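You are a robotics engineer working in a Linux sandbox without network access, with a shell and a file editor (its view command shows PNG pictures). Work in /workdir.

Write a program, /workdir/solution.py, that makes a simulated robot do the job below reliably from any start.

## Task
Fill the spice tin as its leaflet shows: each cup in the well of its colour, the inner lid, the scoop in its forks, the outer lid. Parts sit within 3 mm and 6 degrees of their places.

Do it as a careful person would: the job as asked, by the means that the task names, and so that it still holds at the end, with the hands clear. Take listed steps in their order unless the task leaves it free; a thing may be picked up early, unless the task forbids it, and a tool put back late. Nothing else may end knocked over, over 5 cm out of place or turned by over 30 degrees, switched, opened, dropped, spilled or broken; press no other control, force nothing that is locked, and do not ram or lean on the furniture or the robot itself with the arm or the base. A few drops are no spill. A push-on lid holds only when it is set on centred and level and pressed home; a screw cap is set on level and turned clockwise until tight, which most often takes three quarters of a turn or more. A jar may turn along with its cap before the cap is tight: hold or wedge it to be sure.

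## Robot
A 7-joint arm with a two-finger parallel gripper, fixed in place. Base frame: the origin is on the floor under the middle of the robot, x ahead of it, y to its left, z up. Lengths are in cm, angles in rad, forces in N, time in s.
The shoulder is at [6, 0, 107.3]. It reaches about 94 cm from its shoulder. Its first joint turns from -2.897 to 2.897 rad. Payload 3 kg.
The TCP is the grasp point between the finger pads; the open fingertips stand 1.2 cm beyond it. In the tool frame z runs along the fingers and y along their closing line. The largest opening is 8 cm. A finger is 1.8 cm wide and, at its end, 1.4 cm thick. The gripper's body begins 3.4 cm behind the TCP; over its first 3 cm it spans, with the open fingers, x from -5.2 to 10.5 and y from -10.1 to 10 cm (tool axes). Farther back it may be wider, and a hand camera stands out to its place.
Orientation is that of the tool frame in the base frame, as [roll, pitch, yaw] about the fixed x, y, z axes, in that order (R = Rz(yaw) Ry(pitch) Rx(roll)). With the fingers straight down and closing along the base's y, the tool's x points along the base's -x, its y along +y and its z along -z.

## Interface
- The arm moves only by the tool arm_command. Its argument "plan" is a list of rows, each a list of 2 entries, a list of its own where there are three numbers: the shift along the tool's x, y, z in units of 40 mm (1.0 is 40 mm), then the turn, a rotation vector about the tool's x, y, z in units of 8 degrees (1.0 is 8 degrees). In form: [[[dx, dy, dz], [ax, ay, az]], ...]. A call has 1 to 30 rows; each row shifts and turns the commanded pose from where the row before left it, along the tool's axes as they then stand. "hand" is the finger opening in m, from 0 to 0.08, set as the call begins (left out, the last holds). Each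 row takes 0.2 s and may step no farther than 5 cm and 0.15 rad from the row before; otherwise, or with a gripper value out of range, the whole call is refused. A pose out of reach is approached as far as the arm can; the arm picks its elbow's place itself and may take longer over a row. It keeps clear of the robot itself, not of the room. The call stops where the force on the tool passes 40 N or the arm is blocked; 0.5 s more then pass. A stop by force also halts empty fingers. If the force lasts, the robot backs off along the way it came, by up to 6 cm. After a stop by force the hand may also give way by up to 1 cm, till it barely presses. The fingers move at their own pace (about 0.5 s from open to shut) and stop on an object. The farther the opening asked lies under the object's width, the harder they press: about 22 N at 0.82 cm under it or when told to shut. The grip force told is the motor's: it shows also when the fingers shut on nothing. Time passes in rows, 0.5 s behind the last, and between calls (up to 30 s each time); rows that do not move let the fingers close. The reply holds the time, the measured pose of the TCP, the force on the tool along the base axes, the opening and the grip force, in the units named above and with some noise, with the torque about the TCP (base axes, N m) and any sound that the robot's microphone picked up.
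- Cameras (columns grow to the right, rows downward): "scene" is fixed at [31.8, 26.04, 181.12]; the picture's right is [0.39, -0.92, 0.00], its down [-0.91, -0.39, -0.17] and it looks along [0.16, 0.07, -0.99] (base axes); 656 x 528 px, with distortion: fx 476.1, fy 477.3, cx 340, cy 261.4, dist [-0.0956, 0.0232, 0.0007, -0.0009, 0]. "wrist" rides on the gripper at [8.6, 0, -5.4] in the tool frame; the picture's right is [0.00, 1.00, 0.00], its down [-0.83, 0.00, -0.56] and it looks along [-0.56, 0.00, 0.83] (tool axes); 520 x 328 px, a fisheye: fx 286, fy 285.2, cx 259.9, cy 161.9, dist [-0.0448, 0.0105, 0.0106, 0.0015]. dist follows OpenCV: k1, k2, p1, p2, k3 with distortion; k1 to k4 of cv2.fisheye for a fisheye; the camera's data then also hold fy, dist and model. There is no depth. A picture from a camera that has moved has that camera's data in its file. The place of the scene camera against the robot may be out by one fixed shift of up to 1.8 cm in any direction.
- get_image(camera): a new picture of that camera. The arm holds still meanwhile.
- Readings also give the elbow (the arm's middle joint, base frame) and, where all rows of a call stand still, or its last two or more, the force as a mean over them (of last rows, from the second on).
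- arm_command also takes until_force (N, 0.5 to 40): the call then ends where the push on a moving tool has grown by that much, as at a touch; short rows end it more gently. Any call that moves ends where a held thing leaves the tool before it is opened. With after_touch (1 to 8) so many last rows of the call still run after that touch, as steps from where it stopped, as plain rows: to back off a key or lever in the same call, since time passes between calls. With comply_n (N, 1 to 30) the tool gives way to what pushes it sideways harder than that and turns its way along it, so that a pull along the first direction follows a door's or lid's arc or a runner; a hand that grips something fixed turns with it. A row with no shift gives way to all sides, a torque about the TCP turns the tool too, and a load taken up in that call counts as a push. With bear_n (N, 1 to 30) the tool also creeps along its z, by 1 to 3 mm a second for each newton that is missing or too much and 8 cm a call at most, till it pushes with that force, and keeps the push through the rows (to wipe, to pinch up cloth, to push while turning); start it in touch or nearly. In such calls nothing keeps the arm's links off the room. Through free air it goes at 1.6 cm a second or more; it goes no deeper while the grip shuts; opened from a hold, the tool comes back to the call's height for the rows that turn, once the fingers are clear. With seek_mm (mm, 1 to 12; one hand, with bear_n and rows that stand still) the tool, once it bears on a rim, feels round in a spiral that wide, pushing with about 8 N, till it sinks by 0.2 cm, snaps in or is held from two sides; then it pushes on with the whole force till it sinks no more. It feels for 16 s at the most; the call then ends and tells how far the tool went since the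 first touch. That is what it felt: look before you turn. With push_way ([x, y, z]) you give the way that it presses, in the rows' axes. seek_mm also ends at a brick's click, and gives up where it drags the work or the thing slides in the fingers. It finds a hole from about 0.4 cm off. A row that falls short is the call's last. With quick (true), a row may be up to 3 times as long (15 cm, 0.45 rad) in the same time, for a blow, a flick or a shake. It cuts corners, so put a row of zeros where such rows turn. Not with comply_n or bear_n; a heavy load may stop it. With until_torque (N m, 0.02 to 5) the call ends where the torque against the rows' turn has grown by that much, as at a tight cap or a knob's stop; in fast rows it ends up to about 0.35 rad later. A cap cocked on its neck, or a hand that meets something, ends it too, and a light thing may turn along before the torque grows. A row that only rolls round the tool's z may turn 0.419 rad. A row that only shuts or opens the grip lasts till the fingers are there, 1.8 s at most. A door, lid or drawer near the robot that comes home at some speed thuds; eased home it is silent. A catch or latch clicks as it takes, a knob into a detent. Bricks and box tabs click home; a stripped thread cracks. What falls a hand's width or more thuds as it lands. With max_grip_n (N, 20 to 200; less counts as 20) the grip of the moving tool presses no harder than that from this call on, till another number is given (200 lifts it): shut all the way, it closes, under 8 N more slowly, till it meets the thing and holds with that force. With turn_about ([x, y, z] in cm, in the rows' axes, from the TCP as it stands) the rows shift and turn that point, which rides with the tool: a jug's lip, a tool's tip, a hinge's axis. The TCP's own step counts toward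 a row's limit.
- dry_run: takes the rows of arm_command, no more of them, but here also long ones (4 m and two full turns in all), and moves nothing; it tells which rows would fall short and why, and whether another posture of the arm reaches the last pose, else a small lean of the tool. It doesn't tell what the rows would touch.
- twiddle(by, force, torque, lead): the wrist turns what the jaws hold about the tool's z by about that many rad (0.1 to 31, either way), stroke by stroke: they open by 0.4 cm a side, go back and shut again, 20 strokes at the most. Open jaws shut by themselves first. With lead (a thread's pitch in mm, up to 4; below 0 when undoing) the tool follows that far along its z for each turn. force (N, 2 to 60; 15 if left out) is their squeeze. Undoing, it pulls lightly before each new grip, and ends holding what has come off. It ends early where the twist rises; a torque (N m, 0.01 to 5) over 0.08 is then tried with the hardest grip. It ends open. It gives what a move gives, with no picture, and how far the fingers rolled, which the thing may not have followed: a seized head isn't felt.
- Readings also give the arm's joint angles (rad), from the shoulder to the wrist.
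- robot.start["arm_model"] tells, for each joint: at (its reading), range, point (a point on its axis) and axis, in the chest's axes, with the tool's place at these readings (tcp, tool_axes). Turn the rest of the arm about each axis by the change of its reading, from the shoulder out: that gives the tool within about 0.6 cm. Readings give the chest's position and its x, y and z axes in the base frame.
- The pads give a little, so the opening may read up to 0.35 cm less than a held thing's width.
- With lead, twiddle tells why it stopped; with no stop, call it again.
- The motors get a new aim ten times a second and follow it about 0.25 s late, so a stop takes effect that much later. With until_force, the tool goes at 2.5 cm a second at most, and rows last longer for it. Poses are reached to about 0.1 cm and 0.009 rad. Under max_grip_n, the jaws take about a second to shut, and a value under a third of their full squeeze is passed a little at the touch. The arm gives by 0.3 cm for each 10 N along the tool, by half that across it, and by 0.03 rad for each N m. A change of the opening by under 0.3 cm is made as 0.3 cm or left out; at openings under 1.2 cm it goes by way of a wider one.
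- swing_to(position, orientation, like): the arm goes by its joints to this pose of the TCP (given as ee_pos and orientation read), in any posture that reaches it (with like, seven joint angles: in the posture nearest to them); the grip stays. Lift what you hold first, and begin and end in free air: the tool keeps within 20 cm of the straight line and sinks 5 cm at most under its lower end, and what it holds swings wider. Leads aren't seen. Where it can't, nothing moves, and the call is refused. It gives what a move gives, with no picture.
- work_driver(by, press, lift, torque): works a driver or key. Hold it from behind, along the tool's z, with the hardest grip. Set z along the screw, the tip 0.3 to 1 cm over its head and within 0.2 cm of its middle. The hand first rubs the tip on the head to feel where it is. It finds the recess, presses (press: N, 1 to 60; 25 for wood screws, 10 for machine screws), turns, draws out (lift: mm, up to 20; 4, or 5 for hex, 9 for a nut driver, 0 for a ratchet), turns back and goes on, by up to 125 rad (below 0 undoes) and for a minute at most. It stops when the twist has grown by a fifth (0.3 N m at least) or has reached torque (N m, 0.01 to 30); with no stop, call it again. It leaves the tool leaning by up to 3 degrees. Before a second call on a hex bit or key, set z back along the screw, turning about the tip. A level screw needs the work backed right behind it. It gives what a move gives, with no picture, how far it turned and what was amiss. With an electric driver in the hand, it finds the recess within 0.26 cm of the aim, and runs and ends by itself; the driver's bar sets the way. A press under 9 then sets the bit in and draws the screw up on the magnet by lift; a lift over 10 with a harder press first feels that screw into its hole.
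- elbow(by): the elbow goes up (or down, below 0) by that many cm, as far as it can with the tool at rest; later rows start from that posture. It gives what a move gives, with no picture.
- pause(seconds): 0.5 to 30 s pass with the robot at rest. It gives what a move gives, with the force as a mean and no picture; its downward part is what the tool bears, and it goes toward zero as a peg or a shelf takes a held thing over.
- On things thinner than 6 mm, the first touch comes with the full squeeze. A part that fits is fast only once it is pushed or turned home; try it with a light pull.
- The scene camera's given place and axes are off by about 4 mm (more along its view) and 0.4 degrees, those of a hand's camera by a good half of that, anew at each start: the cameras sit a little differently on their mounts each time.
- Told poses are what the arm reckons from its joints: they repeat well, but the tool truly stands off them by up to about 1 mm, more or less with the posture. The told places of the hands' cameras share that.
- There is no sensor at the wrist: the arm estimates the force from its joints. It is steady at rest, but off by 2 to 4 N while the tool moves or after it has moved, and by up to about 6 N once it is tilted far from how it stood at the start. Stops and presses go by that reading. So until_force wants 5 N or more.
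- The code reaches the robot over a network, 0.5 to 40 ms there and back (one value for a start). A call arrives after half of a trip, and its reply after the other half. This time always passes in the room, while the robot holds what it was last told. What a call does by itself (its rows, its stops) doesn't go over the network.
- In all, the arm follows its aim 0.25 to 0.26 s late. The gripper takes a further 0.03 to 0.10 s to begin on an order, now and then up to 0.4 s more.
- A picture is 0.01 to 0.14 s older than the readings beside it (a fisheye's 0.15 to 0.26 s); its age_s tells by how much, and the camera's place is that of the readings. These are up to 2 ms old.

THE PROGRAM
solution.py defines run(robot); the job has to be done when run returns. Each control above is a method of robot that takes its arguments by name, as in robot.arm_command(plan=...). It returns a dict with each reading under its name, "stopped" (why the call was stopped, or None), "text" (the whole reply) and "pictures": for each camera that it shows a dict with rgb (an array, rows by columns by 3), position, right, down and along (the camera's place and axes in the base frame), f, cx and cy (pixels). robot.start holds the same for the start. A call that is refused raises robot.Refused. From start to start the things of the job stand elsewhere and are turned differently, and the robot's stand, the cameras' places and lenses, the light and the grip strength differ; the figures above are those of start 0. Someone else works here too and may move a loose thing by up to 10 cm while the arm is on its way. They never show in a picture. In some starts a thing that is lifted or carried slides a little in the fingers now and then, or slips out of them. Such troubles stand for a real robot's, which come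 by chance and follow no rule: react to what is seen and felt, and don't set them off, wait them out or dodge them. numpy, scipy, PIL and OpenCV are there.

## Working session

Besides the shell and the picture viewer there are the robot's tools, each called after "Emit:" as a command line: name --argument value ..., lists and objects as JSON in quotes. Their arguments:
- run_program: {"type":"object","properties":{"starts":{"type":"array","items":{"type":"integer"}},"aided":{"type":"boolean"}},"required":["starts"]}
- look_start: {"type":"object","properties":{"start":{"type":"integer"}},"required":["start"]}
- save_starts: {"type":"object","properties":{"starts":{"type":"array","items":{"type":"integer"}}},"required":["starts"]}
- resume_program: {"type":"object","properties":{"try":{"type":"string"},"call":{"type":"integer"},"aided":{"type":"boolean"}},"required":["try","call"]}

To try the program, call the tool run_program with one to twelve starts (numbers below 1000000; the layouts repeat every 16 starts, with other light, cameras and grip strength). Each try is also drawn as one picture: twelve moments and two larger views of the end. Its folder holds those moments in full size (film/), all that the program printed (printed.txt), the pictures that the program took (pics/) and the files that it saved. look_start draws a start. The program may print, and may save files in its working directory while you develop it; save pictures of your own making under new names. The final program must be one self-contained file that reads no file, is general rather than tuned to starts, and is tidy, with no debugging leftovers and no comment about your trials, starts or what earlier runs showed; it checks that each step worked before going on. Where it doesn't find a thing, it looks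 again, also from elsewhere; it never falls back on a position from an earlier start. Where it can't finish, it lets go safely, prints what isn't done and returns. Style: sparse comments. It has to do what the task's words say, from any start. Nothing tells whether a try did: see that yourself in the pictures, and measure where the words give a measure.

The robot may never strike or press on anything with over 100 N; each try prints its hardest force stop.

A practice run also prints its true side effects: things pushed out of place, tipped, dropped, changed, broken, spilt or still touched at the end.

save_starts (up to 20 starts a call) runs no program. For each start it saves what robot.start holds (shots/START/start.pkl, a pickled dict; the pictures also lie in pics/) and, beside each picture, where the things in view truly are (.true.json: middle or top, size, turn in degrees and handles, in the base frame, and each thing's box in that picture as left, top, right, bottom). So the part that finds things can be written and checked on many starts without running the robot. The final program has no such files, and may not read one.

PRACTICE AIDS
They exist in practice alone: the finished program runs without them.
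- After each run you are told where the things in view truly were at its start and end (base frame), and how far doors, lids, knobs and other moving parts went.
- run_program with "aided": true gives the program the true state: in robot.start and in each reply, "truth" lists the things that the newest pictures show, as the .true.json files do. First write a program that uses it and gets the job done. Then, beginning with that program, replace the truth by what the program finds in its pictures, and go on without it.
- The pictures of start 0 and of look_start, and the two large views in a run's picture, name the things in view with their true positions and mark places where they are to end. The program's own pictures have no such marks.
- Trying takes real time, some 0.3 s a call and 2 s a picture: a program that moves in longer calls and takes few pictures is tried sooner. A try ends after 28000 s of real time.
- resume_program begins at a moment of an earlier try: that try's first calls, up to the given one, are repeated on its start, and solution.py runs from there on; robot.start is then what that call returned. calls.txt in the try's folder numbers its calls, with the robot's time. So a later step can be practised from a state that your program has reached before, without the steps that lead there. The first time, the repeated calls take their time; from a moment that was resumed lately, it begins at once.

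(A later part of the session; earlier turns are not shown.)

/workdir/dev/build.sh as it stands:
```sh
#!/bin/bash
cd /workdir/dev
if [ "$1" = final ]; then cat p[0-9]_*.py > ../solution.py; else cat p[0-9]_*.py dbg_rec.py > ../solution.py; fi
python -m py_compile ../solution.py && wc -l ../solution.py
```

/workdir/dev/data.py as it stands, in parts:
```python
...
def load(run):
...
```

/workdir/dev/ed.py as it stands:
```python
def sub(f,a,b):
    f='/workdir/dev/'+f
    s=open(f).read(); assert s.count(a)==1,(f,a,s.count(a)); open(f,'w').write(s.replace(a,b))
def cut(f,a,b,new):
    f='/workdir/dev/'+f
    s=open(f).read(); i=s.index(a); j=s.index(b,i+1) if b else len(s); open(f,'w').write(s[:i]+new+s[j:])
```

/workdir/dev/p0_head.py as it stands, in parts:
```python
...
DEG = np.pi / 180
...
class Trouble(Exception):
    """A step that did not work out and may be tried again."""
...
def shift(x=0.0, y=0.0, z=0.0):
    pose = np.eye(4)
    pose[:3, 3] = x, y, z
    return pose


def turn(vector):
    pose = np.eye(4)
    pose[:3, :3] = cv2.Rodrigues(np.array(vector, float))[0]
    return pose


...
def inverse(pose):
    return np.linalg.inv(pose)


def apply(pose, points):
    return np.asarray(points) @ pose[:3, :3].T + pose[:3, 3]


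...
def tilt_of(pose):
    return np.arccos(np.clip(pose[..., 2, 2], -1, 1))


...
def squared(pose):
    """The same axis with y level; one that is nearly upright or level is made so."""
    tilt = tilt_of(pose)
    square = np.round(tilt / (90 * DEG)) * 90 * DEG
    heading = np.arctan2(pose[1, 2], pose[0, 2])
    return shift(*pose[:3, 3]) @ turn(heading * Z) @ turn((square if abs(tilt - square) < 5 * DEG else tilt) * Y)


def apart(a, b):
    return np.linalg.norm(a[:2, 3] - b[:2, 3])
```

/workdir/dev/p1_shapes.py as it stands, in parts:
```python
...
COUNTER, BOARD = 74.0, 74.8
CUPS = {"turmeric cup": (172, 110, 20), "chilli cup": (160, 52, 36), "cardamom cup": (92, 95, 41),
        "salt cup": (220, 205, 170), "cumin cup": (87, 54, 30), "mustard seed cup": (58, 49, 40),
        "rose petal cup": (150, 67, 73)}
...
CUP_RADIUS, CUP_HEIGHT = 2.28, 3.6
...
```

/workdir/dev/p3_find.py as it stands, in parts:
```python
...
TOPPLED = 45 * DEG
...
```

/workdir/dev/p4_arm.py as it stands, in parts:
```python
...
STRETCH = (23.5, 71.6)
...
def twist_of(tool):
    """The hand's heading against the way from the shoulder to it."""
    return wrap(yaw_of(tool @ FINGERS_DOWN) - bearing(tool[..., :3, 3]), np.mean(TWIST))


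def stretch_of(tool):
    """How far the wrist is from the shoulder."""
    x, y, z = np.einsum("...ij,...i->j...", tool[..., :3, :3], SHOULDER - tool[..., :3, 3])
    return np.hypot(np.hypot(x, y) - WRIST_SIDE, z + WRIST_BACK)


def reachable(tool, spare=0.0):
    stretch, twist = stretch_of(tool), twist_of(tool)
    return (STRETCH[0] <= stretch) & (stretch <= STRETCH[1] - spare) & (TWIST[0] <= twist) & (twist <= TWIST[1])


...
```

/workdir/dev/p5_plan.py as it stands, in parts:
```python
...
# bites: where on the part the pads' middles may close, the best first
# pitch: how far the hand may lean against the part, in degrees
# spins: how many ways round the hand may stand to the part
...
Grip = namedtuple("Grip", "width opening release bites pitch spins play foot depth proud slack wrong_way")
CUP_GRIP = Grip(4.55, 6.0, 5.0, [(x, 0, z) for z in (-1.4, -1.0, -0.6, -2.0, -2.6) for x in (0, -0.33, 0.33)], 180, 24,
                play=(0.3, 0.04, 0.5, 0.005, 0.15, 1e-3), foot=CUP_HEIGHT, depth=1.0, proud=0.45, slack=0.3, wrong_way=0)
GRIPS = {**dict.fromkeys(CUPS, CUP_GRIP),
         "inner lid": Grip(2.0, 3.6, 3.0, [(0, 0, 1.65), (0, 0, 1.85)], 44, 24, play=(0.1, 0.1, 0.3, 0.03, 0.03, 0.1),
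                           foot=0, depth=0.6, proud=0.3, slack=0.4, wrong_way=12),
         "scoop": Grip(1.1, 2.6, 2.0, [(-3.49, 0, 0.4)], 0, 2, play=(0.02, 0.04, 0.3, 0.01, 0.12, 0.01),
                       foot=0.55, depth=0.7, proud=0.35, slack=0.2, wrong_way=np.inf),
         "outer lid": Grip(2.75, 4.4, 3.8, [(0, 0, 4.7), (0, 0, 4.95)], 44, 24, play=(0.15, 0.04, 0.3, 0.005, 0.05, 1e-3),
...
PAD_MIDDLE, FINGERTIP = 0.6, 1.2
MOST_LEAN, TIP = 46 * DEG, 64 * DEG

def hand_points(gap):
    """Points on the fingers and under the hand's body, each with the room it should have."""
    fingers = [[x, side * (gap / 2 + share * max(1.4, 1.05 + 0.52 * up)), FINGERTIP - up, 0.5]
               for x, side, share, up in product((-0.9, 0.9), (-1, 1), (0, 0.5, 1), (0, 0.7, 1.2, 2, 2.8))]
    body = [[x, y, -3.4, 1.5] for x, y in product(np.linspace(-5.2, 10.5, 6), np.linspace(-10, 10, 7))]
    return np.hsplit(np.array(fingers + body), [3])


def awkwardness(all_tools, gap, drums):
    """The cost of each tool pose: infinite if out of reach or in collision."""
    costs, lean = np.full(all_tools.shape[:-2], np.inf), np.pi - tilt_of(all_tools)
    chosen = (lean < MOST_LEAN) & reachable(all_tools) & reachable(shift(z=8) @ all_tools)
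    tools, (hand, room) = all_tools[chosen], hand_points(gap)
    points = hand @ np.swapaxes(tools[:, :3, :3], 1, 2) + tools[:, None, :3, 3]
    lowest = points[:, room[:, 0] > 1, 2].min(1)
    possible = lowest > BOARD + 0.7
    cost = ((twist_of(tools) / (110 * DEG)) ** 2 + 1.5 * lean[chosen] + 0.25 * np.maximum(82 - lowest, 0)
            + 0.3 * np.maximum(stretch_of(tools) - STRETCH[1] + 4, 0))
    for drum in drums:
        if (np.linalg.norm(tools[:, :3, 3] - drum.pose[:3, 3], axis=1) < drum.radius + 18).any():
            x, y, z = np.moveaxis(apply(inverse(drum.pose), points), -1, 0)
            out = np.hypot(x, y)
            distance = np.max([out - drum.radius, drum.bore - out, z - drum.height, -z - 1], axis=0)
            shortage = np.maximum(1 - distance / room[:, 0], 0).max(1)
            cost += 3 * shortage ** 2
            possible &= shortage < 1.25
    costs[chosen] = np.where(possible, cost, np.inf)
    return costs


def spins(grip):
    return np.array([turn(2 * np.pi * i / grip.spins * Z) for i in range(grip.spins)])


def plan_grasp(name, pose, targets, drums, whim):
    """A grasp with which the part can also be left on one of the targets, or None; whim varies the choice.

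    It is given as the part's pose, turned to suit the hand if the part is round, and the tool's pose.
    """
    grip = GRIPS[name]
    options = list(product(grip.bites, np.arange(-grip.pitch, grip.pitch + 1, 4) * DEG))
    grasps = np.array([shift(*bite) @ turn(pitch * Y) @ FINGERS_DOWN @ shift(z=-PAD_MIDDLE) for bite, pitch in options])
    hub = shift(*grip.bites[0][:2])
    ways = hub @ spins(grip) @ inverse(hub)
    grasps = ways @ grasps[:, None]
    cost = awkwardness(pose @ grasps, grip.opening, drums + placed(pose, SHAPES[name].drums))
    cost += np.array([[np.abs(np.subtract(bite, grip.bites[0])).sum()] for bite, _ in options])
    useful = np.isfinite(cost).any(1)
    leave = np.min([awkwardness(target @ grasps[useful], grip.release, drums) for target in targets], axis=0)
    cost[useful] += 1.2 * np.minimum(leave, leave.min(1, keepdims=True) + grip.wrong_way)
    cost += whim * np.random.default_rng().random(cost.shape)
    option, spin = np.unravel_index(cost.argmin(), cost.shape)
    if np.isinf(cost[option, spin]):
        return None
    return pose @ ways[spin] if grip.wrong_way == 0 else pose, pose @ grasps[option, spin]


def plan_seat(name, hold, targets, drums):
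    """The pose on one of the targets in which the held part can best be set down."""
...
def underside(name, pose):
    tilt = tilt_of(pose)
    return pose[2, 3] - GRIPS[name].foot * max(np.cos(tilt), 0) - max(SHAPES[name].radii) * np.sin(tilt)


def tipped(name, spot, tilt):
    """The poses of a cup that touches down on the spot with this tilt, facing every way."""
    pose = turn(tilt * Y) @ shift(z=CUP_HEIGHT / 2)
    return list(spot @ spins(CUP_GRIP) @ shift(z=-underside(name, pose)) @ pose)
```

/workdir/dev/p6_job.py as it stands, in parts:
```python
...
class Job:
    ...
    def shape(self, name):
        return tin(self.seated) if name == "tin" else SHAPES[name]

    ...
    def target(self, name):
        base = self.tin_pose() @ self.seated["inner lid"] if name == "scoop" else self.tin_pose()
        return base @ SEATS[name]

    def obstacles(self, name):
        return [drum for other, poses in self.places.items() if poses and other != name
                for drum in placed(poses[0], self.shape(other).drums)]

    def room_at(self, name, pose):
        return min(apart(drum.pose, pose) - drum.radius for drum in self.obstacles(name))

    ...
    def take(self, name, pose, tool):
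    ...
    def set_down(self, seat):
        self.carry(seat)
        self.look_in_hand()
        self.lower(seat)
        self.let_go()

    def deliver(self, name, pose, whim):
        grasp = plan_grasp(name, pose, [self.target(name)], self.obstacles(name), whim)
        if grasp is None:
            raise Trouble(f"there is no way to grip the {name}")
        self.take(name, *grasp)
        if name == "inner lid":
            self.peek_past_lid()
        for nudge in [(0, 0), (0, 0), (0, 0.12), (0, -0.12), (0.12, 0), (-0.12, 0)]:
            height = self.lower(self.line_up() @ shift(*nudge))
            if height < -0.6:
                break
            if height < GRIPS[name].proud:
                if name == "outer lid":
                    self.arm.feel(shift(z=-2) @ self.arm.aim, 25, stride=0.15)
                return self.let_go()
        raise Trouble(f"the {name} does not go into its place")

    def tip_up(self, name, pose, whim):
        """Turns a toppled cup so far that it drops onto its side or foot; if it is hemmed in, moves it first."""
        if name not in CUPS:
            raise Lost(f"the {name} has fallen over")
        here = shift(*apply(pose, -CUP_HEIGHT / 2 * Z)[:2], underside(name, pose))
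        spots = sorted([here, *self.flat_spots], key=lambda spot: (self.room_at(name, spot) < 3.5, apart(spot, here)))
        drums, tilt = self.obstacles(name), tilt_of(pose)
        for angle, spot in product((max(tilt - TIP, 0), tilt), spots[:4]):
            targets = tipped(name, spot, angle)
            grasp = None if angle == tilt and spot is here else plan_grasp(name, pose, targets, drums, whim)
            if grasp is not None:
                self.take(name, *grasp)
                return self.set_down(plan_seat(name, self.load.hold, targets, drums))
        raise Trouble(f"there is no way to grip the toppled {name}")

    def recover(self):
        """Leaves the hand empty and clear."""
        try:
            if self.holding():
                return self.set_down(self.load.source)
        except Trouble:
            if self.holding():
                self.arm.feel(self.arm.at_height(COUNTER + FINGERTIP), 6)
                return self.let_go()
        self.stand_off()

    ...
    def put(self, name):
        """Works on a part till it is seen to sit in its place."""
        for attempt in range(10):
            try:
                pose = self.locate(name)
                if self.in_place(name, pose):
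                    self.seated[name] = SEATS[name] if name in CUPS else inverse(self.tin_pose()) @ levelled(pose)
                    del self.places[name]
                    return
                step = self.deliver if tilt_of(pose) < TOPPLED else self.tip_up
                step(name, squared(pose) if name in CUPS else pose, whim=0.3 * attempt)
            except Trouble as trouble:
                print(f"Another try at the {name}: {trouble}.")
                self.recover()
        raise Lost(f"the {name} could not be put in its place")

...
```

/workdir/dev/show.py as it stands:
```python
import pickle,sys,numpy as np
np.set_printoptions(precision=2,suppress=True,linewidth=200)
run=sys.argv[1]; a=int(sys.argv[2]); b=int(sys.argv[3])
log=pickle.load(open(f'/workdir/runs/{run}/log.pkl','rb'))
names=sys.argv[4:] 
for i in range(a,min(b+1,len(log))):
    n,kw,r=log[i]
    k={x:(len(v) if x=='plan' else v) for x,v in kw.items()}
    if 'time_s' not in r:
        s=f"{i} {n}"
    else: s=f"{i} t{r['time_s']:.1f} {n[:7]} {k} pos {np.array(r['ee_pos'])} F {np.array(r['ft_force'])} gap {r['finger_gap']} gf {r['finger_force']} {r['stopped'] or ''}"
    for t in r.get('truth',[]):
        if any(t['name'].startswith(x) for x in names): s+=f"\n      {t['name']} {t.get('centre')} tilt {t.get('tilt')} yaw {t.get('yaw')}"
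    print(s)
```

```bash
cd /workdir/dev && python - <<'E'
from ed import *
cut('p5_plan.py','def hand_points(gap):','def spins(grip):','''def hand_points(gap):
    """Points on the fingers and under the hand's body, and which of them are the body's."""
    fingers = [[x, side * (gap / 2 + share * max(1.4, 1.05 + 0.52 * up)), FINGERTIP - up]
               for x, side, share, up in product((-0.9, 0.9), (-1, 1), (0, 0.5, 1), (0, 0.7, 1.2, 2, 2.8))]
    body = list(product(np.linspace(-5.2, 10.5, 6), np.linspace(-10, 10, 7), [-3.4]))
    return np.array(fingers + body), np.array([False] * len(fingers) + [True] * len(body))


def awkwardness(all_tools, gap, drums):
    """The cost of each tool pose: infinite if out of reach or in collision."""
    costs, lean = np.full(all_tools.shape[:-2], np.inf), np.pi - tilt_of(all_tools)
    chosen = (lean < MOST_LEAN) & reachable(all_tools) & reachable(shift(z=8) @ all_tools)
    tools, (hand, body) = all_tools[chosen], hand_points(gap)
    wanted, needed = np.where(body, 1.5, 0.5), np.where(body, 0.5, -0.12)
    points = hand @ np.swapaxes(tools[:, :3, :3], 1, 2) + tools[:, None, :3, 3]
    lowest = points[:, body, 2].min(1)
    possible = lowest > BOARD + 0.7
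    cost = ((twist_of(tools) / (110 * DEG)) ** 2 + 1.5 * lean[chosen] + 0.25 * np.maximum(82 - lowest, 0)
            + 0.3 * np.maximum(stretch_of(tools) - STRETCH[1] + 4, 0))
    for drum in drums:
        if (np.linalg.norm(tools[:, :3, 3] - drum.pose[:3, 3], axis=1) < drum.radius + 18).any():
            x, y, z = np.moveaxis(apply(inverse(drum.pose), points), -1, 0)
            out = np.hypot(x, y)
            room = np.max([out - drum.radius, np.where(body, -1, drum.bore) - out, z - drum.height, -z - 1], axis=0)
            cost += 3 * np.maximum(1 - room / wanted, 0).max(1) ** 2
            possible &= (room > needed).all(1)
    costs[chosen] = np.where(possible, cost, np.inf)
    return costs


''')
cut('p6_job.py','    def deliver(self, name, pose, whim):','        if name == "inner lid":\n            self.peek','''    def deliver(self, name, pose, tool):
        self.take(name, pose, tool)
''')
cut('p6_job.py','    def tip_up(self','    def recover(self)','''    def rearrange(self, name, pose, whim):
        """Stands a cup where it is easier to grip; a toppled one is turned so far that it drops onto its side or foot."""
        drums, tilt = self.obstacles(name), tilt_of(pose)
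        here = shift(*apply(pose, -CUP_HEIGHT / 2 * Z)[:2], underside(name, pose))
        around = [shift(*here[:2, 3], BOARD) @ turn(i * 90 * DEG * Z) @ shift(5) for i in range(4)]
        spots = [here] * int(tilt > TOPPLED) + sorted(self.flat_spots, key=lambda spot: apart(spot, here)) + around
        spots = [spot for spot in spots if self.room_at(name, spot) > 3.5]
        for angle, spot in product((max(tilt - TIP, 0), tilt), spots):
            targets = tipped(name, spot, angle)
            grasp = None if angle == tilt > TOPPLED and spot is here else plan_grasp(name, pose, targets, drums, whim)
            if grasp is not None:
                self.take(name, *grasp)
                return self.set_down(plan_seat(name, self.load.hold, targets, drums))
        raise Trouble(f"there is no way to grip the {name}")

''')
sub('p6_job.py','''                step = self.deliver if tilt_of(pose) < TOPPLED else self.tip_up
                step(name, squared(pose) if name in CUPS else pose, whim=0.3 * attempt)
''','''                pose, whim = squared(pose) if name in CUPS else pose, 0.3 * attempt
                grasp = plan_grasp(name, pose, [self.target(name)], self.obstacles(name), whim)
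                if grasp is not None:
                    self.deliver(name, *grasp)
                elif name in CUPS:
                    self.rearrange(name, pose, whim)
''')
E
cat t12.py; ./build.sh
```

```text
from lib import *
import time
M = pickle.load(open("/tmp/mounts.pkl", "rb"))
from multiprocessing import Pool
def one(r):
    st, sh = load(r); out = []
    P = {}
    for n, k in KINDS.items():
        S = [s for s in sh if s["tag"] == n][-2:]
        t = S[-1]["truth"][n]; V = [mkview(s, M[r]) for s in S]
        c = spot(k, V, [k.level]); p = confirm(k, c[0], V) if c else None
        if not c: out.append(f"{n} NOT SPOTTED")
        if p is None: out.append(f"{n} NOT CONFIRMED"); continue
        if abs(tilt_of(p) / DEG - t["tilt"]) > 3 or (k.turns > 1 and abs(wrap(yaw_of(p) - t["yaw"] * DEG)) > 2 * DEG): out.append(f"{n} tilt {tilt_of(p) / DEG:.1f} {t['tilt']} yaw {wrap(yaw_of(p) - t['yaw'] * DEG) / DEG:.1f}")
        P[{"round spice tin": "tin", "wooden spice scoop": "scoop"}.get(n, n)] = p
    class R: start = {**st}; Refused = KeyError
    j = Job(R); j.places = {n: [p] for n, p in P.items()}
    middle, *rc = CUPS
    for n in [middle, *rc[::2], *rc[1::2], "inner lid", "scoop", "outer lid"]:
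        if n not in P: continue
        pose = P[n]
        if n in CUPS: pose = squared(pose)
        try:
            g = plan_grasp(n, pose, [j.target(n)], j.obstacles(n), 0)
            if g is None: raise Trouble("no grasp")
            p2, tool = g
            hold = inverse(tool) @ p2
            w = inverse(j.target(n)) @ plan_seat(n, hold, [j.target(n)], j.obstacles(n)); t2 = j.target(n) @ w @ inverse(hold)
            g = inverse(hold)
            out.append(f"{n[:5]} {g[0,3]:.1f},{g[2,3]:.1f} p{180 - tilt_of(g) / DEG:.0f} t{twist_of(tool) / DEG:.0f}>{twist_of(t2) / DEG:.0f}" + (" WRONGWAY" if GRIPS[n].wrong_way and abs(yaw_of(w)) > 0.01 else ""))
        except Trouble as e: out.append(f"{n} !!! {e}")
        j.seated[n] = inverse(j.tin_pose()) @ j.target(n); del j.places[n]
    return r[-7:] + " " + " | ".join(out)
with Pool(2) as p: print("\n".join(p.map(one, RUNS)))
1163 ../solution.py
```

```bash
cd /workdir/dev && time OMP_NUM_THREADS=1 OPENBLAS_NUM_THREADS=1 python t12.py | sed 's/ | /|/g' | cut -c1-420
```

```text
start16 turme 0.0,-0.8 p0 t7>4|chill -0.0,-0.4 p0 t-7>17|salt  0.0,-0.4 p0 t-3>-45|musta 0.0,-0.4 p0 t3>85|carda 0.3,0.0 p0 t5>73|cumin -0.3,-0.0 p4 t44>21|rose  0.3,0.0 p0 t20>-37|inner -0.0,2.4 p4 t-7>49|scoop -3.5,1.0 p0 t-106>24|outer -0.0,5.3 p0 t3>4
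start17 turme 0.0,-0.8 p0 t19>2|chill 0.1,-0.4 p8 t-27>96|salt  -0.0,-0.4 p4 t4>30|musta 0.0,-0.4 p0 t-7>-30|carda 0.3,-0.0 p4 t3>-26|cumin -0.2,-0.0 p16 t-106>-93|rose  -0.3,-0.0 p0 t-6>35|inner -0.0,2.4 p0 t80>-88|scoop -3.5,1.0 p0 t68>91|outer -0.1,5.3 p8 t8>2
start18 turme 0.0,-0.8 p0 t-4>-2|chill 0.0,-0.4 p0 t5>54|salt  0.1,-0.4 p8 t-36>-2|musta -0.0,-0.4 p0 t-12>-57|carda -0.3,-0.0 p0 t-3>-67|cumin -0.3,-0.0 p0 t-5>63|rose  0.3,-0.0 p0 t-2>-2|inner -0.0,2.5 p0 t11>-2|scoop -3.5,1.0 p0 t-115>61|outer -0.0,5.3 p0 t-6>-2
start19 turme -0.0,-0.8 p0 t-2>-6|chill -0.0,-0.4 p0 t1>-7|salt  0.0,-0.4 p0 t1>-61|musta -0.0,-0.4 p0 t2>50|carda -0.2,-0.0 p12 t-84>59|cumin 0.3,-0.0 p0 t5>-5|rose  -0.3,0.0 p0 t-4>-71|inner -0.1,2.4 p20 t-11>99|scoop -3.5,1.0 p0 t60>-10|outer 0.0,5.3 p0 t3>-6
_start4 cardamom cup tilt 19.9 23 yaw 39.4|rose petal cup tilt 20.3 15 yaw 131.5|turme 0.0,-0.8 p0 t-3>6|chill 0.0,-0.4 p0 t7>-80|salt  -0.0,-0.4 p4 t-1>33|musta 0.0,-0.4 p0 t-9>-26|carda 0.2,-0.0 p8 t-83>-22|cumin -0.3,-0.0 p0 t1>-89|rose  -0.2,-0.0 p8 t34>39|inner 0.0,2.5 p0 t-18>6|scoop -3.5,1.0 p0 t68>95|outer -0.0,5.3 p4 t-3>6
start21 turme 0.0,-0.8 p0 t-4>-7|chill -0.0,-0.4 p0 t-2>-6|salt  0.0,-0.4 p0 t7>-72|musta 0.0,-0.4 p0 t1>57|carda 0.3,0.0 p0 t1>49|cumin -0.3,-0.0 p0 t4>-8|rose  0.3,-0.0 p0 t27>-62|inner -0.0,2.5 p0 t93>-67|scoop -3.5,1.0 p0 t-117>-3|outer 0.0,5.3 p0 t-6>-7
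_start6 salt cup tilt 3.2 0 yaw -156.0|turme 0.0,-0.8 p0 t-4>6|chill 0.0,-0.4 p0 t6>19|salt  0.0,-0.4 p0 t-3>-43|musta -0.0,-0.4 p0 t-3>87|carda 0.3,0.0 p0 t-7>75|cumin -0.3,-0.0 p0 t4>24|rose  0.3,0.0 p0 t-7>-35|inner -0.0,2.4 p4 t-60>66|scoop -3.5,1.0 p0 t-109>26|outer 0.4,5.4 p40 t174>6
start23 turme 0.0,-0.8 p0 t-3>-2|chill 0.1,-0.4 p8 t-44>93|salt  -0.0,-0.4 p0 t35>26|musta 0.0,-0.4 p0 t3>-35|carda 0.3,-0.0 p4 t102>-29|cumin 0.3,0.0 p0 t-4>83|rose  -0.3,0.0 p0 t71>31|inner -0.0,2.4 p0 t43>-32|scoop -3.5,1.0 p0 t59>87|outer -0.0,5.3 p0 t7>-2
start24 turmeric cup NOT CONFIRMED|chill 0.0,-0.4 p0 t-0>62|salt  0.1,-0.4 p8 t-41>9|musta 0.0,-0.4 p0 t7>-48|carda 0.0,-0.8 p0 t3>32|cumin -0.0,-0.8 p0 t6>-16|rose  0.0,-0.8 p0 t-5>-83|inner 0.0,2.4 p0 t88>-82|scoop -3.5,1.0 p0 t66>-109|outer 0.0,5.3 p0 t1>-7
start25 turme 0.0,-0.8 p0 t0>-5|chill 0.1,-0.4 p8 t-29>11|salt  0.0,-0.4 p0 t-5>-46|musta 0.0,-0.4 p0 t-17>65|carda -0.3,-0.0 p0 t1>76|cumin 0.3,-0.0 p0 t-12>9|rose  -0.3,-0.0 p0 t-7>-55|inner -0.0,2.5 p0 t27>-35|scoop -3.5,1.0 p0 t68>5|outer -0.2,5.5 p24 t-1>-5
start10 turme 0.1,-0.0 p12 t-79>2|chill 0.1,-0.4 p8 t-37>97|salt  -0.3,-0.8 p0 t-1>29|musta 0.1,-0.0 p12 t74>-31|carda 0.3,-0.0 p0 t-0>-26|cumin 0.3,-0.0 p0 t17>86|rose  -0.2,-0.0 p12 t-78>35|inner 0.0,2.4 p0 t-9>17|scoop -3.5,1.0 p0 t61>91|outer -0.1,5.5 p12 t-8>2
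start27 turme 0.1,-0.4 p8 t15>4|chill 0.3,-0.8 p0 t-5>85|salt  -0.3,-0.8 p0 t5>17|musta 0.1,-0.4 p8 t-31>-46|carda 0.3,0.0 p0 t5>-37|cumin 0.3,0.0 p0 t-5>72|rose  -0.3,-0.0 p0 t2>21|inner -0.0,2.5 p0 t-20>4|scoop -3.5,1.0 p0 t57>76|outer -0.0,5.3 p0 t-6>4
start28 turme -0.0,-0.8 p0 t-2>-3|chill 0.0,-0.4 p0 t0>-19|salt  0.1,-0.4 p8 t4>106|musta 0.0,-0.4 p0 t5>39|carda -0.3,-0.0 p0 t-7>46|cumin 0.3,-0.0 p4 t-3>-16|rose  -0.3,-0.0 p0 t-5>-82|inner 0.0,2.4 p0 t48>-48|scoop -3.5,1.0 p0 t75>-21|outer -0.2,5.5 p16 t-1>-3
start29 turme -0.0,-0.8 p0 t6>5|chill 0.0,-0.4 p0 t2>89|salt  0.1,-0.4 p8 t-34>38|musta -0.0,-0.4 p4 t-50>-23|carda -0.3,-0.0 p0 t-5>-28|cumin 0.3,0.0 p0 t0>-79|rose  0.3,0.0 p0 t3>32|inner -0.0,2.5 p0 t-55>50|scoop -3.5,1.0 p0 t73>-84|outer -0.0,5.3 p4 t-6>5
start30 cardamom cup tilt 20.4 17 yaw 167.4|turme -0.0,-0.8 p0 t3>1|chill 0.0,-0.4 p0 t-0>1|salt  0.0,-0.4 p0 t-1>-55|musta 0.0,-0.4 p0 t-4>56|carda -0.2,-0.0 p8 t38>66|cumin 0.3,-0.0 p0 t1>1|rose  -0.3,-0.0 p0 t-0>-64|inner 0.0,2.5 p0 t42>-29|scoop -3.5,1.0 p0 t67>-3|outer 0.0,5.3 p0 t-7>1
start15 turme 0.0,-0.8 p0 t-6>2|chill 0.0,-0.4 p0 t-5>-12|salt  0.0,-0.4 p4 t9>-80|musta 0.1,-0.4 p8 t-57>52|carda 0.5,-0.8 p16 t-6>42|cumin 0.4,-0.2 p44 t24>150|rose  0.3,0.0 p0 t-7>-67|inner -0.0,2.4 p0 t-70>47|scoop -3.5,1.0 p0 t42>172|outer -0.0,5.3 p0 t-2>2
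real	1m58.614s
user	3m41.435s
sys	0m6.447s
```

Emit:
run_program --starts '[15,4,7,8]' --aided true

```text
start 15: the program ran to its end; ended at 1127 s after 674 calls; force stops 0; side effects: none; picture: runs/016_start15/film.png
truly, at the start (base frame, cm): round spice tin middle [50.6, 20.4, 76.4], turned 11.0 degrees; turmeric cup middle [52.1, -4.0, 76.6], turned -112.0 degrees; chilli cup middle [40.4, 44.4, 76.6], turned 104.0 degrees; cardamom cup middle [33.7, -1.2, 76.6], turned 74.0 degrees; salt cup middle [32.8, 55.4, 76.3], turned -31.0 degrees; cumin cup middle [31.8, -11.3, 76.2], turned 106.0 degrees; mustard seed cup middle [33.1, 37.2, 76.3], turned -68.0 degrees; rose petal cup middle [44.7, -15.7, 76.6], turned -113.0 degrees; inner lid middle [58.9, 45.6, 76.0], turned -90.0 degrees; wooden spice scoop middle [47.4, 45.3, 75.9], turned -90.0 degrees; outer lid middle [65.9, -13.6, 77.7], turned -1.0 degrees; spice board middle [51.4, 45.6, 74.7], turned -90.0 degrees
truly, at the end (base frame, cm): round spice tin middle [49.1, 19.3, 76.4], turned 10.0 degrees; turmeric cup middle [49.1, 19.3, 76.2], turned -78.0 degrees; chilli cup middle [54.8, 20.2, 76.2], turned 69.0 degrees; cardamom cup middle [51.2, 24.7, 76.2], turned 149.0 degrees; salt cup middle [45.4, 23.8, 76.2], turned -80.0 degrees; cumin cup middle [43.4, 18.3, 76.2], turned -49.0 degrees; mustard seed cup middle [47.1, 13.9, 76.2], turned 5.0 degrees; rose petal cup middle [44.7, -15.7, 76.6], turned -113.0 degrees; inner lid middle [58.9, 45.6, 76.0], turned -90.0 degrees; wooden spice scoop middle [47.4, 45.3, 75.9], turned -90.0 degrees; outer lid middle [65.9, -13.6, 77.7], turned -1.0 degrees; spice board middle [51.4, 45.6, 74.7], turned -90.0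 degrees; spice board middle [50.5, -10.0, 74.4], turned -90.0 degrees; spice tin leaflet middle [86.0, 21.5, 87.3], turned -85.0 degrees
Another try at the cumin cup: the cumin cup does not go into its place.
Another try at the cumin cup: there is no room to set the cumin cup down.
Another try at the cumin cup: there is no room to set the cumin cup down.
Another try at the cumin cup: there is no room to set the cumin cup down.
Another try at the cumin cup: the cumin cup does not go into its place.
Another try at the cumin cup: there is no room to set the cumin cup down.
Another try at the cumin cup: there is no room to set the cumin cup down.
Another try at the cumin cup: there is no room to set the cumin cup down.
Another try at the cumin cup: there is no room to set the cumin cup down.
Stopped: the cumin cup could not be put in its place. Not done: cumin cup, rose petal cup, inner lid, scoop, outer lid.
cpu 58.3 pics 161 calls 675

start 4: the program ran to its end; ended at 674 s after 363 calls; force stops 0; side effects: none; picture: runs/016_start4/film.png
truly, at the start (base frame, cm): round spice tin middle [54.2, 42.3, 76.4], turned -44.0 degrees; turmeric cup middle [56.2, 20.7, 76.6], turned -21.0 degrees; chilli cup middle [29.5, 48.7, 76.6], turned -148.0 degrees; cardamom cup middle [65.4, 0.6, 76.4], turned -39.0 degrees; salt cup middle [18.4, 60.4, 76.6], turned -151.0 degrees; cumin cup middle [63.5, 11.4, 76.6], turned 143.0 degrees; mustard seed cup middle [38.2, 47.3, 76.3], turned -133.0 degrees; rose petal cup middle [53.6, 12.4, 76.3], turned -132.0 degrees; inner lid middle [37.6, 67.0, 76.0], turned -43.0 degrees; wooden spice scoop middle [30.0, 58.4, 75.9], turned -43.0 degrees; outer lid middle [79.2, 24.3, 77.7], turned 64.0 degrees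; spice board middle [32.5, 61.5, 74.7], turned -43.0 degrees; tiffin lid middle [12.9, 69.2, 75.4], turned 135.0 degrees
truly, at the end (base frame, cm): round spice tin middle [54.2, 42.5, 76.4], turned -43.0 degrees; inner lid middle [54.2, 42.6, 79.4], turned -44.0 degrees; wooden spice scoop middle [50.9, 39.2, 79.8], turned -44.0 degrees; outer lid middle [54.2, 42.6, 80.5], turned 95.0 degrees; spice board middle [70.1, 21.6, 74.4], turned -47.0 degrees; spice tin leaflet middle [73.0, 68.4, 87.3], turned -47.0 degrees; spice board middle [32.5, 61.5, 74.7], turned -43.0 degrees
Another try at the salt cup: the salt cup has moved.
Another try at the cumin cup: a move was stopped (stopped in row 6: the held thing left the tool; the commanded pose is now the measured one).
cpu 52.4 pics 102 calls 364

start 7: the program ran to its end; ended at 647 s after 346 calls; force stops 0; side effects: none; picture: runs/016_start7/film.png
truly, at the start (base frame, cm): round spice tin middle [49.9, 47.0, 76.4], turned -45.0 degrees; turmeric cup middle [51.0, 18.2, 76.6], turned -148.0 degrees; chilli cup middle [12.0, 57.5, 76.3], turned 179.0 degrees; cardamom cup middle [63.6, 41.2, 76.2], turned 63.0 degrees; salt cup middle [25.6, 42.3, 76.3], turned -70.0 degrees; cumin cup middle [59.3, 25.0, 76.6], turned 20.0 degrees; mustard seed cup middle [26.6, 52.9, 76.6], turned 35.0 degrees; rose petal cup middle [54.4, 31.7, 76.3], turned 177.0 degrees; inner lid middle [36.6, 70.3, 76.0], turned 50.0 degrees; wooden spice scoop middle [27.3, 61.5, 75.9], turned -49.0 degrees; outer lid middle [76.4, 29.6, 77.7], turned -34.0 degrees; spice board middle [67.5, 25.1, 74.4], turned -45.0 degrees; spice board middle [30.2, 64.3, 74.7], turned -49.0 degrees
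truly, at the end (base frame, cm): round spice tin middle [49.9, 47.1, 76.4], turned -45.0 degrees; inner lid middle [50.0, 47.2, 79.4], turned -45.0 degrees; wooden spice scoop middle [46.5, 44.0, 79.8], turned -45.0 degrees; outer lid middle [49.9, 47.3, 80.5], turned -19.0 degrees; spice tin leaflet middle [72.5, 67.1, 87.3], turned -44.0 degrees; spice board middle [67.5, 25.1, 74.4], turned -45.0 degrees; spice board middle [30.2, 64.3, 74.7], turned -49.0 degrees
cpu 53.5 pics 102 calls 347

start 8: the program ran to its end; ended at 642 s after 349 calls; force stops 0; side effects: none; picture: runs/016_start8/film.png
truly, at the start (base frame, cm): round spice tin middle [47.5, 29.8, 76.4], turned 103.0 degrees; turmeric cup middle [53.7, 9.5, 76.6], turned 78.0 degrees; chilli cup middle [18.1, 53.9, 76.6], turned -40.0 degrees; cardamom cup middle [68.4, -5.1, 76.6], turned -139.0 degrees; salt cup middle [11.6, 48.7, 76.4], turned -72.0 degrees; cumin cup middle [62.2, 5.7, 76.6], turned -45.0 degrees; mustard seed cup middle [27.0, 38.5, 76.6], turned -134.0 degrees; rose petal cup middle [67.4, 10.8, 76.6], turned -45.0 degrees; inner lid middle [37.1, 61.3, 76.0], turned -59.0 degrees; wooden spice scoop middle [28.9, 50.2, 75.9], turned -47.0 degrees; outer lid middle [80.4, 18.5, 77.7], turned -50.0 degrees; red tiffin tin middle [1.9, 65.8, 76.3], turned -45.0 degrees; tiffin lid middle [12.9, 62.1, 75.4], turned 135.0 degrees; blue napkin middle [22.1, 77.9, 76.6], its own corners [[20.9, 79.1, 74.0], [29.6, 82.8, 74.5], [21.4, 85.0, 74.1], [14.3, 77.3, 74.7]], 14% lying open; spice board middle [31.7, 53.1, 74.7], turned -47.0 degrees
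truly, at the end (base frame, cm): round spice tin middle [47.5, 29.9, 76.4], turned 103.0 degrees; inner lid middle [47.4, 29.8, 79.4], turned 103.0 degrees; wooden spice scoop middle [52.1, 30.8, 79.8], turned 102.0 degrees; outer lid middle [47.5, 30.0, 80.5], turned -22.0 degrees; spice board middle [71.1, 14.5, 74.4], turned -45.0 degrees; spice board middle [31.7, 53.1, 74.7], turned -47.0 degrees; spice tin leaflet middle [71.6, 60.8, 87.3], turned -50.0 degrees
cpu 52.5 pics 98 calls 350
```

```bash
cd /workdir && awk '/inspect cumin/{c++} c>=1' runs/016_start15/debug.txt | grep -E "inspect|grasp|lower|TROUBLE in (take|plan)" | cut -c1-200 | head -40; ls runs/016_start15/film; cd dev; python show.py 016_start15 186 196 | cut -c1-250
```

```text
[214 p62] inspect cumin cup true [31.8, -11.3, 76.2] err [ 0.05 -0.   -0.05] tilt 14.0/14 score 0.74/0.63
[214 p62]   grasp cumin cup [ 0.42  0.   -0.17] lean 30 twist 24 stretch 31.1
[232 p66]   lower height 1.40 twist 151 stretch 29.2 off [0.11 0.06] F [0.5, 0.5, 2.1]
[241 p68]   lower height 1.38 twist 150 stretch 29.1 off [0.07 0.04] F [2.3, 1.0, 0.9]
[249 p70]   lower height 1.51 twist 151 stretch 28.8 off [0.03 0.03] F [1.2, 0.3, 2.6]
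[259 p72]   lower height 1.36 twist 151 stretch 29.0 off [0.06 0.01] F [2.0, 1.8, 0.8]
[267 p74]   lower height 1.53 twist 150 stretch 28.6 off [0.03 0.01] F [1.0, 0.3, 1.0]
[275 p76]   lower height 1.28 twist 151 stretch 28.8 off [0.01 0.03] F [0.8, 1.0, 0.7]
[281 p77]   lower height 0.09 twist 23 stretch 30.6 off [-0.    0.02] F [1.0, 1.7, -0.5]
[289 p79] inspect cumin cup true [31.9, -11.3, 76.2] err [-0.01  0.02 -0.05] tilt 13.7/14 score 0.72/0.63
[289 p79]   grasp cumin cup [ 0.42  0.   -0.17] lean 30 twist 25 stretch 31.2
[309 p83]   lower height 1.26 twist 150 stretch 28.8 off [0.08 0.06] F [2.9, 2.2, 1.2]
[315 p84]   lower height 0.10 twist 25 stretch 30.9 off [-0.04 -0.02] F [-0.7, 1.5, 1.3]
[323 p86] inspect cumin cup true [31.9, -11.2, 76.3] err [ 0.05 -0.01 -0.13] tilt 14.1/15 score 0.74/0.66
[323 p86]   grasp cumin cup [ 0.42 -0.   -0.17] lean 30 twist 24 stretch 31.1
[342 p90]   lower height 1.42 twist 150 stretch 28.6 off [0.07 0.01] F [1.8, 1.8, -0.4]
[350 p92]   lower height 1.34 twist 150 stretch 28.6 off [0.06 0.04] F [1.6, 0.0, 2.7]
[358 p94]   lower height 1.52 twist 150 stretch 28.4 off [0.04 0.09] F [2.1, 1.0, -0.1]
[366 p95]   lower height 0.11 twist 23 stretch 30.9 off [-0.    0.03] F [0.3, 3.0, 1.3]
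[374 p97] inspect cumin cup true [32.0, -11.1, 76.3] err [ 0.03 -0.03 -0.13] tilt 13.9/15 score 0.73/0.65
[374 p97]   grasp cumin cup [ 0.42 -0.   -0.17] lean 31 twist 37 stretch 29.8
[393 p101]   lower height 1.43 twist 150 stretch 28.4 off [0.11 0.07] F [1.6, 0.0, 0.5]
[401 p102]   lower height 0.12 twist 36 stretch 30.2 off [0.05 0.03] F [-0.3, 0.7, 1.8]
[409 p104] inspect cumin cup true [32.1, -11.1, 76.3] err [ 0.01  0.01 -0.1 ] tilt 15.9/15 score 0.72/0.62
[409 p104]   grasp cumin cup [ 0.42  0.   -0.17] lean 28 twist 23 stretch 30.5
[427 p108]   lower height 1.42 twist 150 stretch 28.3 off [0.01 0.01] F [1.6, 0.7, 0.5]
[435 p110]   lower height 1.29 twist 150 stretch 28.4 off [0.07 0.08] F [1.7, 0.1, 2.2]
[443 p112]   lower height 1.47 twist 150 stretch 28.1 off [0.04 0.03] F [2.8, -0.2, 0.4]
[453 p114]   lower height 1.26 twist 150 stretch 28.4 off [0.08 0.02] F [2.8, 0.1, 1.4]
[461 p116]   lower height 1.49 twist 150 stretch 28.0 off [0.1  0.02] F [1.7, -0.4, 3.0]
[469 p118]   lower height 1.25 twist 149 stretch 28.3 off [0.01 0.  ] F [1.3, -0.5, 0.2]
[476 p119]   lower height 0.18 twist 23 stretch 29.5 off [ 0.02 -0.  ] F [1.2, 0.4, 0.2]
[484 p121] inspect cumin cup true [32.2, -11.1, 76.3] err [ 0.05  0.04 -0.05] tilt 16.2/16 score 0.71/0.63
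[484 p121]   grasp cumin cup [ 0.42  0.   -0.17] lean 28 twist 23 stretch 30.5
[502 p125]   lower height 1.33 twist 149 stretch 28.1 off [0.11 0.05] F [1.8, 0.3, 0.1]
[510 p127]   lower height 1.43 twist 149 stretch 27.9 off [0.04 0.01] F [2.9, 0.1, 1.7]
[518 p129]   lower height 1.37 twist 149 stretch 27.9 off [0.06 0.08] F [2.1, 0.4, 0.0]
[526 p131]   lower height 1.37 twist 149 stretch 27.8 off [0.04 0.01] F [1.2, 2.0, 0.5]
[534 p133]   lower height 1.06 twist 164 stretch 28.0 off [0.05 0.05] F [0.1, -0.1, 1.9]
[542 p134]   lower height 0.08 twist 23 stretch 30.1 off [-0.01 -0.03] F [0.8, 1.3, 0.2]
00_0s.png
01_63s.png
02_96s.png
03_125s.png
04_179s.png
05_262s.png
06_368s.png
07_521s.png
08_723s.png
09_846s.png
10_994s.png
11_1127s.png
186 t347.6 arm_com {'plan': 5} pos [34.14 -1.28 81.44] F [0.5 1.1 1. ] gap 5.96 gf 0.1 
187 get_image
188 t348.9 arm_com {'plan': 4} pos [34.11 -1.29 80.99] F [0.7 0.8 0.5] gap 5.96 gf 0.1 
189 t351.0 arm_com {'plan': 8, 'until_force': 8} pos [34.13 -1.17 78.01] F [1.5 1.2 0.8] gap 5.96 gf 0.2 
190 t352.4 arm_com {'plan': 4} pos [34.13 -1.17 78.01] F [1.5 1.3 0.9] gap 5.96 gf 0.1 
191 t353.7 arm_com {'plan': 4} pos [34.13 -1.22 77.96] F [1.4 1.  0.6] gap 5.96 gf 0.0 
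192 t355.0 arm_com {'plan': 3, 'hand': 0.0} pos [34.12 -1.22 77.96] F [1.3 0.9 0.6] gap 4.48 gf 24.6 
193 get_image
194 t357.5 arm_com {'plan': 9} pos [34.14 -1.21 83.42] F [ 0.9  0.8 -0.3] gap 4.48 gf 25.4 
195 t363.2 arm_com {'plan': 26} pos [52.58 26.06 83.38] F [-0.3  0.1 -0.9] gap 4.48 gf 24.9 
196 get_image
```

View /workdir/runs/016_start15/film.png

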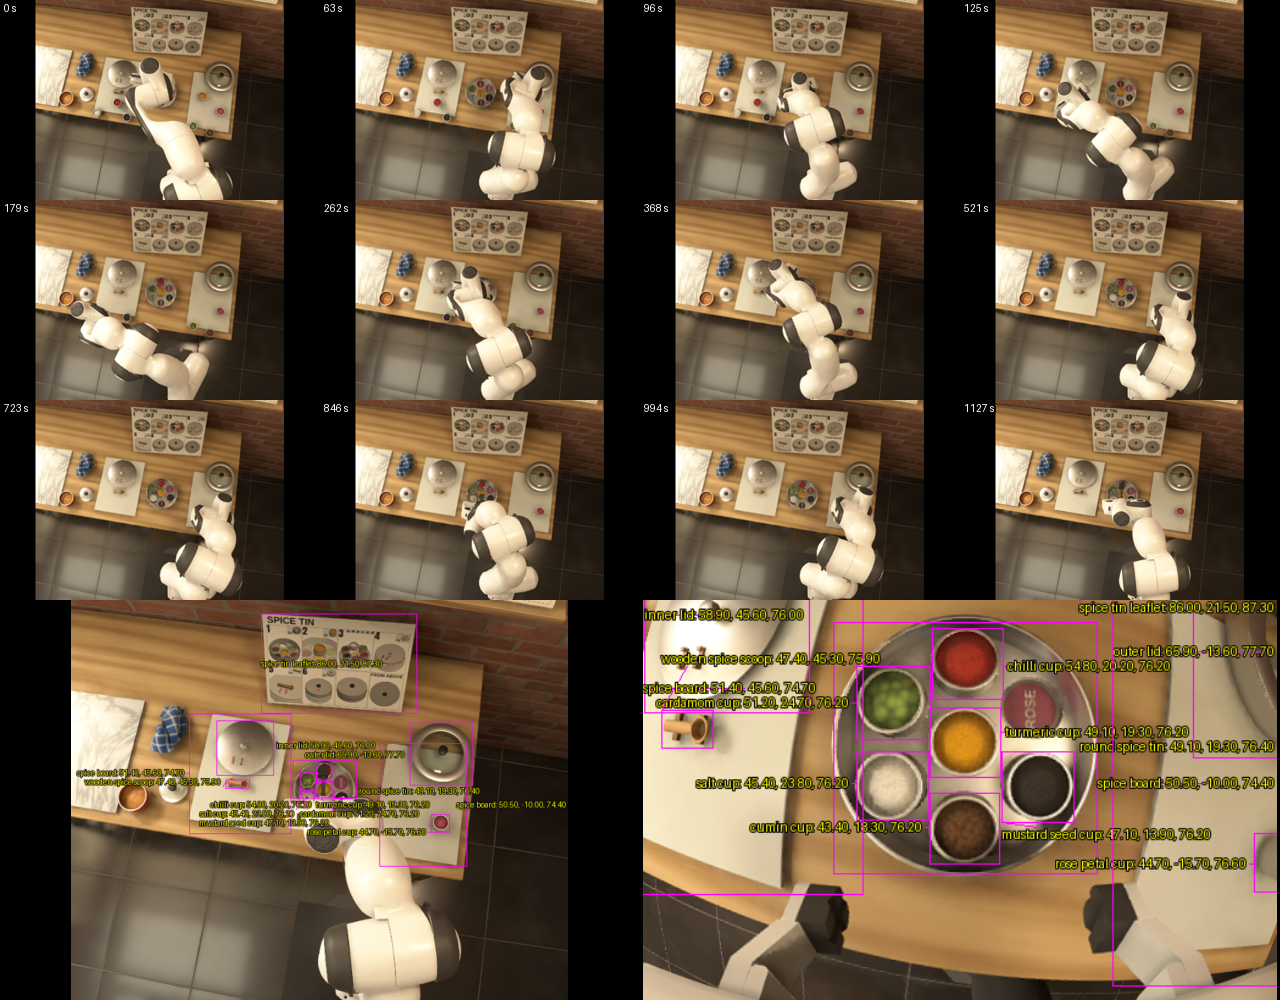

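```bash
cd /workdir/dev && python - <<'E'
from ed import *
sub('p5_plan.py','(0, -0.33, 0.33)], 180, 24,','(0, -0.33, 0.33)], 16, 24,')
sub('p5_plan.py','# pitch: how far the hand may lean against the part, in degrees','# pitch: how far the hand may lean against the part at the tin, in degrees')
sub('p5_plan.py','def plan_grasp(name, pose, targets, drums, whim):','def plan_grasp(name, pose, targets, drums, most_pitch, whim):')
sub('p5_plan.py','np.arange(-grip.pitch, grip.pitch + 1, 4)','np.arange(-most_pitch, most_pitch + 1, 4)')
sub('p6_job.py','plan_grasp(name, pose, targets, drums, whim)','plan_grasp(name, pose, targets, drums, 180, whim)')
sub('p6_job.py','self.obstacles(name), whim)','self.obstacles(name), GRIPS[name].pitch, whim)')
sub('t12.py','j.obstacles(n), 0)','j.obstacles(n), GRIPS[n].pitch, 0)')
E
./build.sh
```

```text
1163 ../solution.py
```

Emit:
run_program --starts '[15,9,10,11]' --aided true

```text
start 15: the program ran to its end; ended at 687 s after 390 calls; force stops 0; side effects: none; picture: runs/017_start15/film.png
truly, at the start (base frame, cm): round spice tin middle [50.6, 20.4, 76.4], turned 11.0 degrees; turmeric cup middle [52.1, -4.0, 76.6], turned -112.0 degrees; chilli cup middle [40.4, 44.4, 76.6], turned 104.0 degrees; cardamom cup middle [33.7, -1.2, 76.6], turned 74.0 degrees; salt cup middle [32.8, 55.4, 76.3], turned -31.0 degrees; cumin cup middle [31.8, -11.3, 76.2], turned 106.0 degrees; mustard seed cup middle [33.1, 37.2, 76.3], turned -68.0 degrees; rose petal cup middle [44.7, -15.7, 76.6], turned -113.0 degrees; inner lid middle [58.9, 45.6, 76.0], turned -90.0 degrees; wooden spice scoop middle [47.4, 45.3, 75.9], turned -90.0 degrees; outer lid middle [65.9, -13.6, 77.7], turned -1.0 degrees; spice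 board middle [51.4, 45.6, 74.7], turned -90.0 degrees
truly, at the end (base frame, cm): round spice tin middle [50.9, 20.4, 76.4], turned 11.0 degrees; inner lid middle [51.0, 20.5, 79.4], turned 11.0 degrees; wooden spice scoop middle [51.8, 15.9, 79.8], turned 10.0 degrees; outer lid middle [50.9, 20.4, 80.5], turned 39.0 degrees; spice board middle [51.4, 45.6, 74.7], turned -90.0 degrees; spice board middle [50.5, -10.0, 74.4], turned -90.0 degrees; spice tin leaflet middle [86.0, 21.5, 87.3], turned -85.0 degrees
cpu 47.4 pics 108 calls 391

start 9: the program ran to its end; ended at 699 s after 386 calls; force stops 0; side effects: none; picture: runs/017_start9/film.png
truly, at the start (base frame, cm): round spice tin middle [52.0, 31.4, 76.4], turned -136.0 degrees; turmeric cup middle [65.8, 20.9, 76.6], turned 163.0 degrees; chilli cup middle [24.1, 44.7, 76.3], turned 21.0 degrees; cardamom cup middle [77.1, 5.4, 76.6], turned 148.0 degrees; salt cup middle [24.7, 57.0, 76.6], turned 35.0 degrees; cumin cup middle [72.9, 35.8, 76.3], turned -47.0 degrees; mustard seed cup middle [30.2, 37.2, 76.2], turned 3.0 degrees; rose petal cup middle [68.2, 12.2, 76.6], turned -126.0 degrees; inner lid middle [42.7, 62.4, 76.0], turned -48.0 degrees; wooden spice scoop middle [34.3, 54.5, 75.9], turned -48.0 degrees; outer lid middle [88.0, 23.4, 77.6], turned 123.0 degrees; spice board middle [37.1, 57.4, 74.7], turned -48.0 degrees
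truly, at the end (base frame, cm): round spice tin middle [52.0, 31.5, 76.4], turned -135.0 degrees; inner lid middle [51.9, 31.5, 79.4], turned -136.0 degrees; wooden spice scoop middle [48.7, 35.0, 79.8], turned -137.0 degrees; outer lid middle [51.9, 31.6, 80.5], turned 136.0 degrees; spice board middle [74.6, 18.0, 74.4], turned -45.0 degrees; spice board middle [37.1, 57.4, 74.7], turned -48.0 degrees
Another try at the turmeric cup: the turmeric cup has moved.
Another try at the chilli cup: a move was stopped (stopped in row 5: the held thing left the tool; the commanded pose is now the measured one).
Another try at the cardamom cup: a move was stopped (stopped in row 16: the held thing left the tool; the commanded pose is now the measured one).
cpu 52.3 pics 111 calls 387

start 10: the program ran to its end; ended at 624 s after 330 calls; force stops 0; side effects: none; picture: runs/017_start10/film.png
truly, at the start (base frame, cm): round spice tin middle [48.4, 45.5, 76.4], turned -41.0 degrees; turmeric cup middle [59.7, 37.0, 76.3], turned -127.0 degrees; chilli cup middle [14.6, 52.3, 76.3], turned -74.0 degrees; cardamom cup middle [70.2, 23.5, 76.6], turned -32.0 degrees; salt cup middle [22.0, 49.0, 76.6], turned 55.0 degrees; cumin cup middle [47.5, 19.0, 76.3], turned -96.0 degrees; mustard seed cup middle [32.4, 49.1, 76.2], turned -159.0 degrees; rose petal cup middle [54.7, 31.7, 76.3], turned 31.0 degrees; inner lid middle [33.2, 70.0, 76.0], turned -45.0 degrees; wooden spice scoop middle [25.3, 61.7, 75.9], turned -45.0 degrees; outer lid middle [81.4, 31.6, 77.6], turned 46.0 degrees; spice board middle [27.9, 64.7, 74.7], turned -45.0 degrees; tiffin lid middle [9.3, 72.7, 75.4], turned 135.0 degrees
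truly, at the end (base frame, cm): round spice tin middle [48.5, 45.5, 76.4], turned -41.0 degrees; inner lid middle [48.5, 45.6, 79.4], turned -41.0 degrees; wooden spice scoop middle [45.4, 42.1, 79.8], turned -41.0 degrees; outer lid middle [48.5, 45.6, 80.5], turned 79.0 degrees; spice board middle [67.5, 25.1, 74.4], turned -45.0 degrees; spice tin leaflet middle [68.1, 71.6, 87.3], turned -53.0 degrees; spice board middle [27.9, 64.7, 74.7], turned -45.0 degrees
Another try at the salt cup: the salt cup has moved.
cpu 48.3 pics 96 calls 331

start 11: the program ran to its end; ended at 604 s after 330 calls; force stops 0; side effects: none; picture: runs/017_start11/film.png
truly, at the start (base frame, cm): round spice tin middle [42.4, 35.7, 76.4], turned -57.0 degrees; turmeric cup middle [38.3, 13.9, 76.2], turned -131.0 degrees; chilli cup middle [14.4, 48.5, 76.6], turned 123.0 degrees; cardamom cup middle [59.8, 2.8, 76.6], turned 12.0 degrees; salt cup middle [7.7, 53.8, 76.6], turned 107.0 degrees; cumin cup middle [47.7, 15.1, 76.6], turned 28.0 degrees; mustard seed cup middle [18.2, 36.9, 76.5], turned 15.0 degrees; rose petal cup middle [56.8, 14.4, 76.6], turned -45.0 degrees; inner lid middle [26.4, 66.7, 76.0], turned -53.0 degrees; wooden spice scoop middle [21.8, 53.3, 75.9], turned -48.0 degrees; outer lid middle [65.7, 23.3, 77.7], turned -45.0 degrees; spice board middle [24.5, 56.2, 74.7], turned -48.0 degrees; spice board middle [60.5, 18.0, 74.4], turned -45.0 degrees; spice tin leaflet middle [66.2, 62.2, 87.3], turned -46.0 degrees
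truly, at the end (base frame, cm): round spice tin middle [42.5, 35.8, 76.4], turned -57.0 degrees; inner lid middle [42.4, 36.0, 79.4], turned -57.0 degrees; wooden spice scoop middle [38.4, 33.5, 79.8], turned -57.0 degrees; outer lid middle [42.4, 35.9, 80.5], turned -12.0 degrees; spice board middle [60.5, 18.0, 74.4], turned -45.0 degrees; spice board middle [24.5, 56.2, 74.7], turned -48.0 degrees; spice tin leaflet middle [66.2, 62.2, 87.3], turned -46.0 degrees
cpu 44.6 pics 95 calls 331
```

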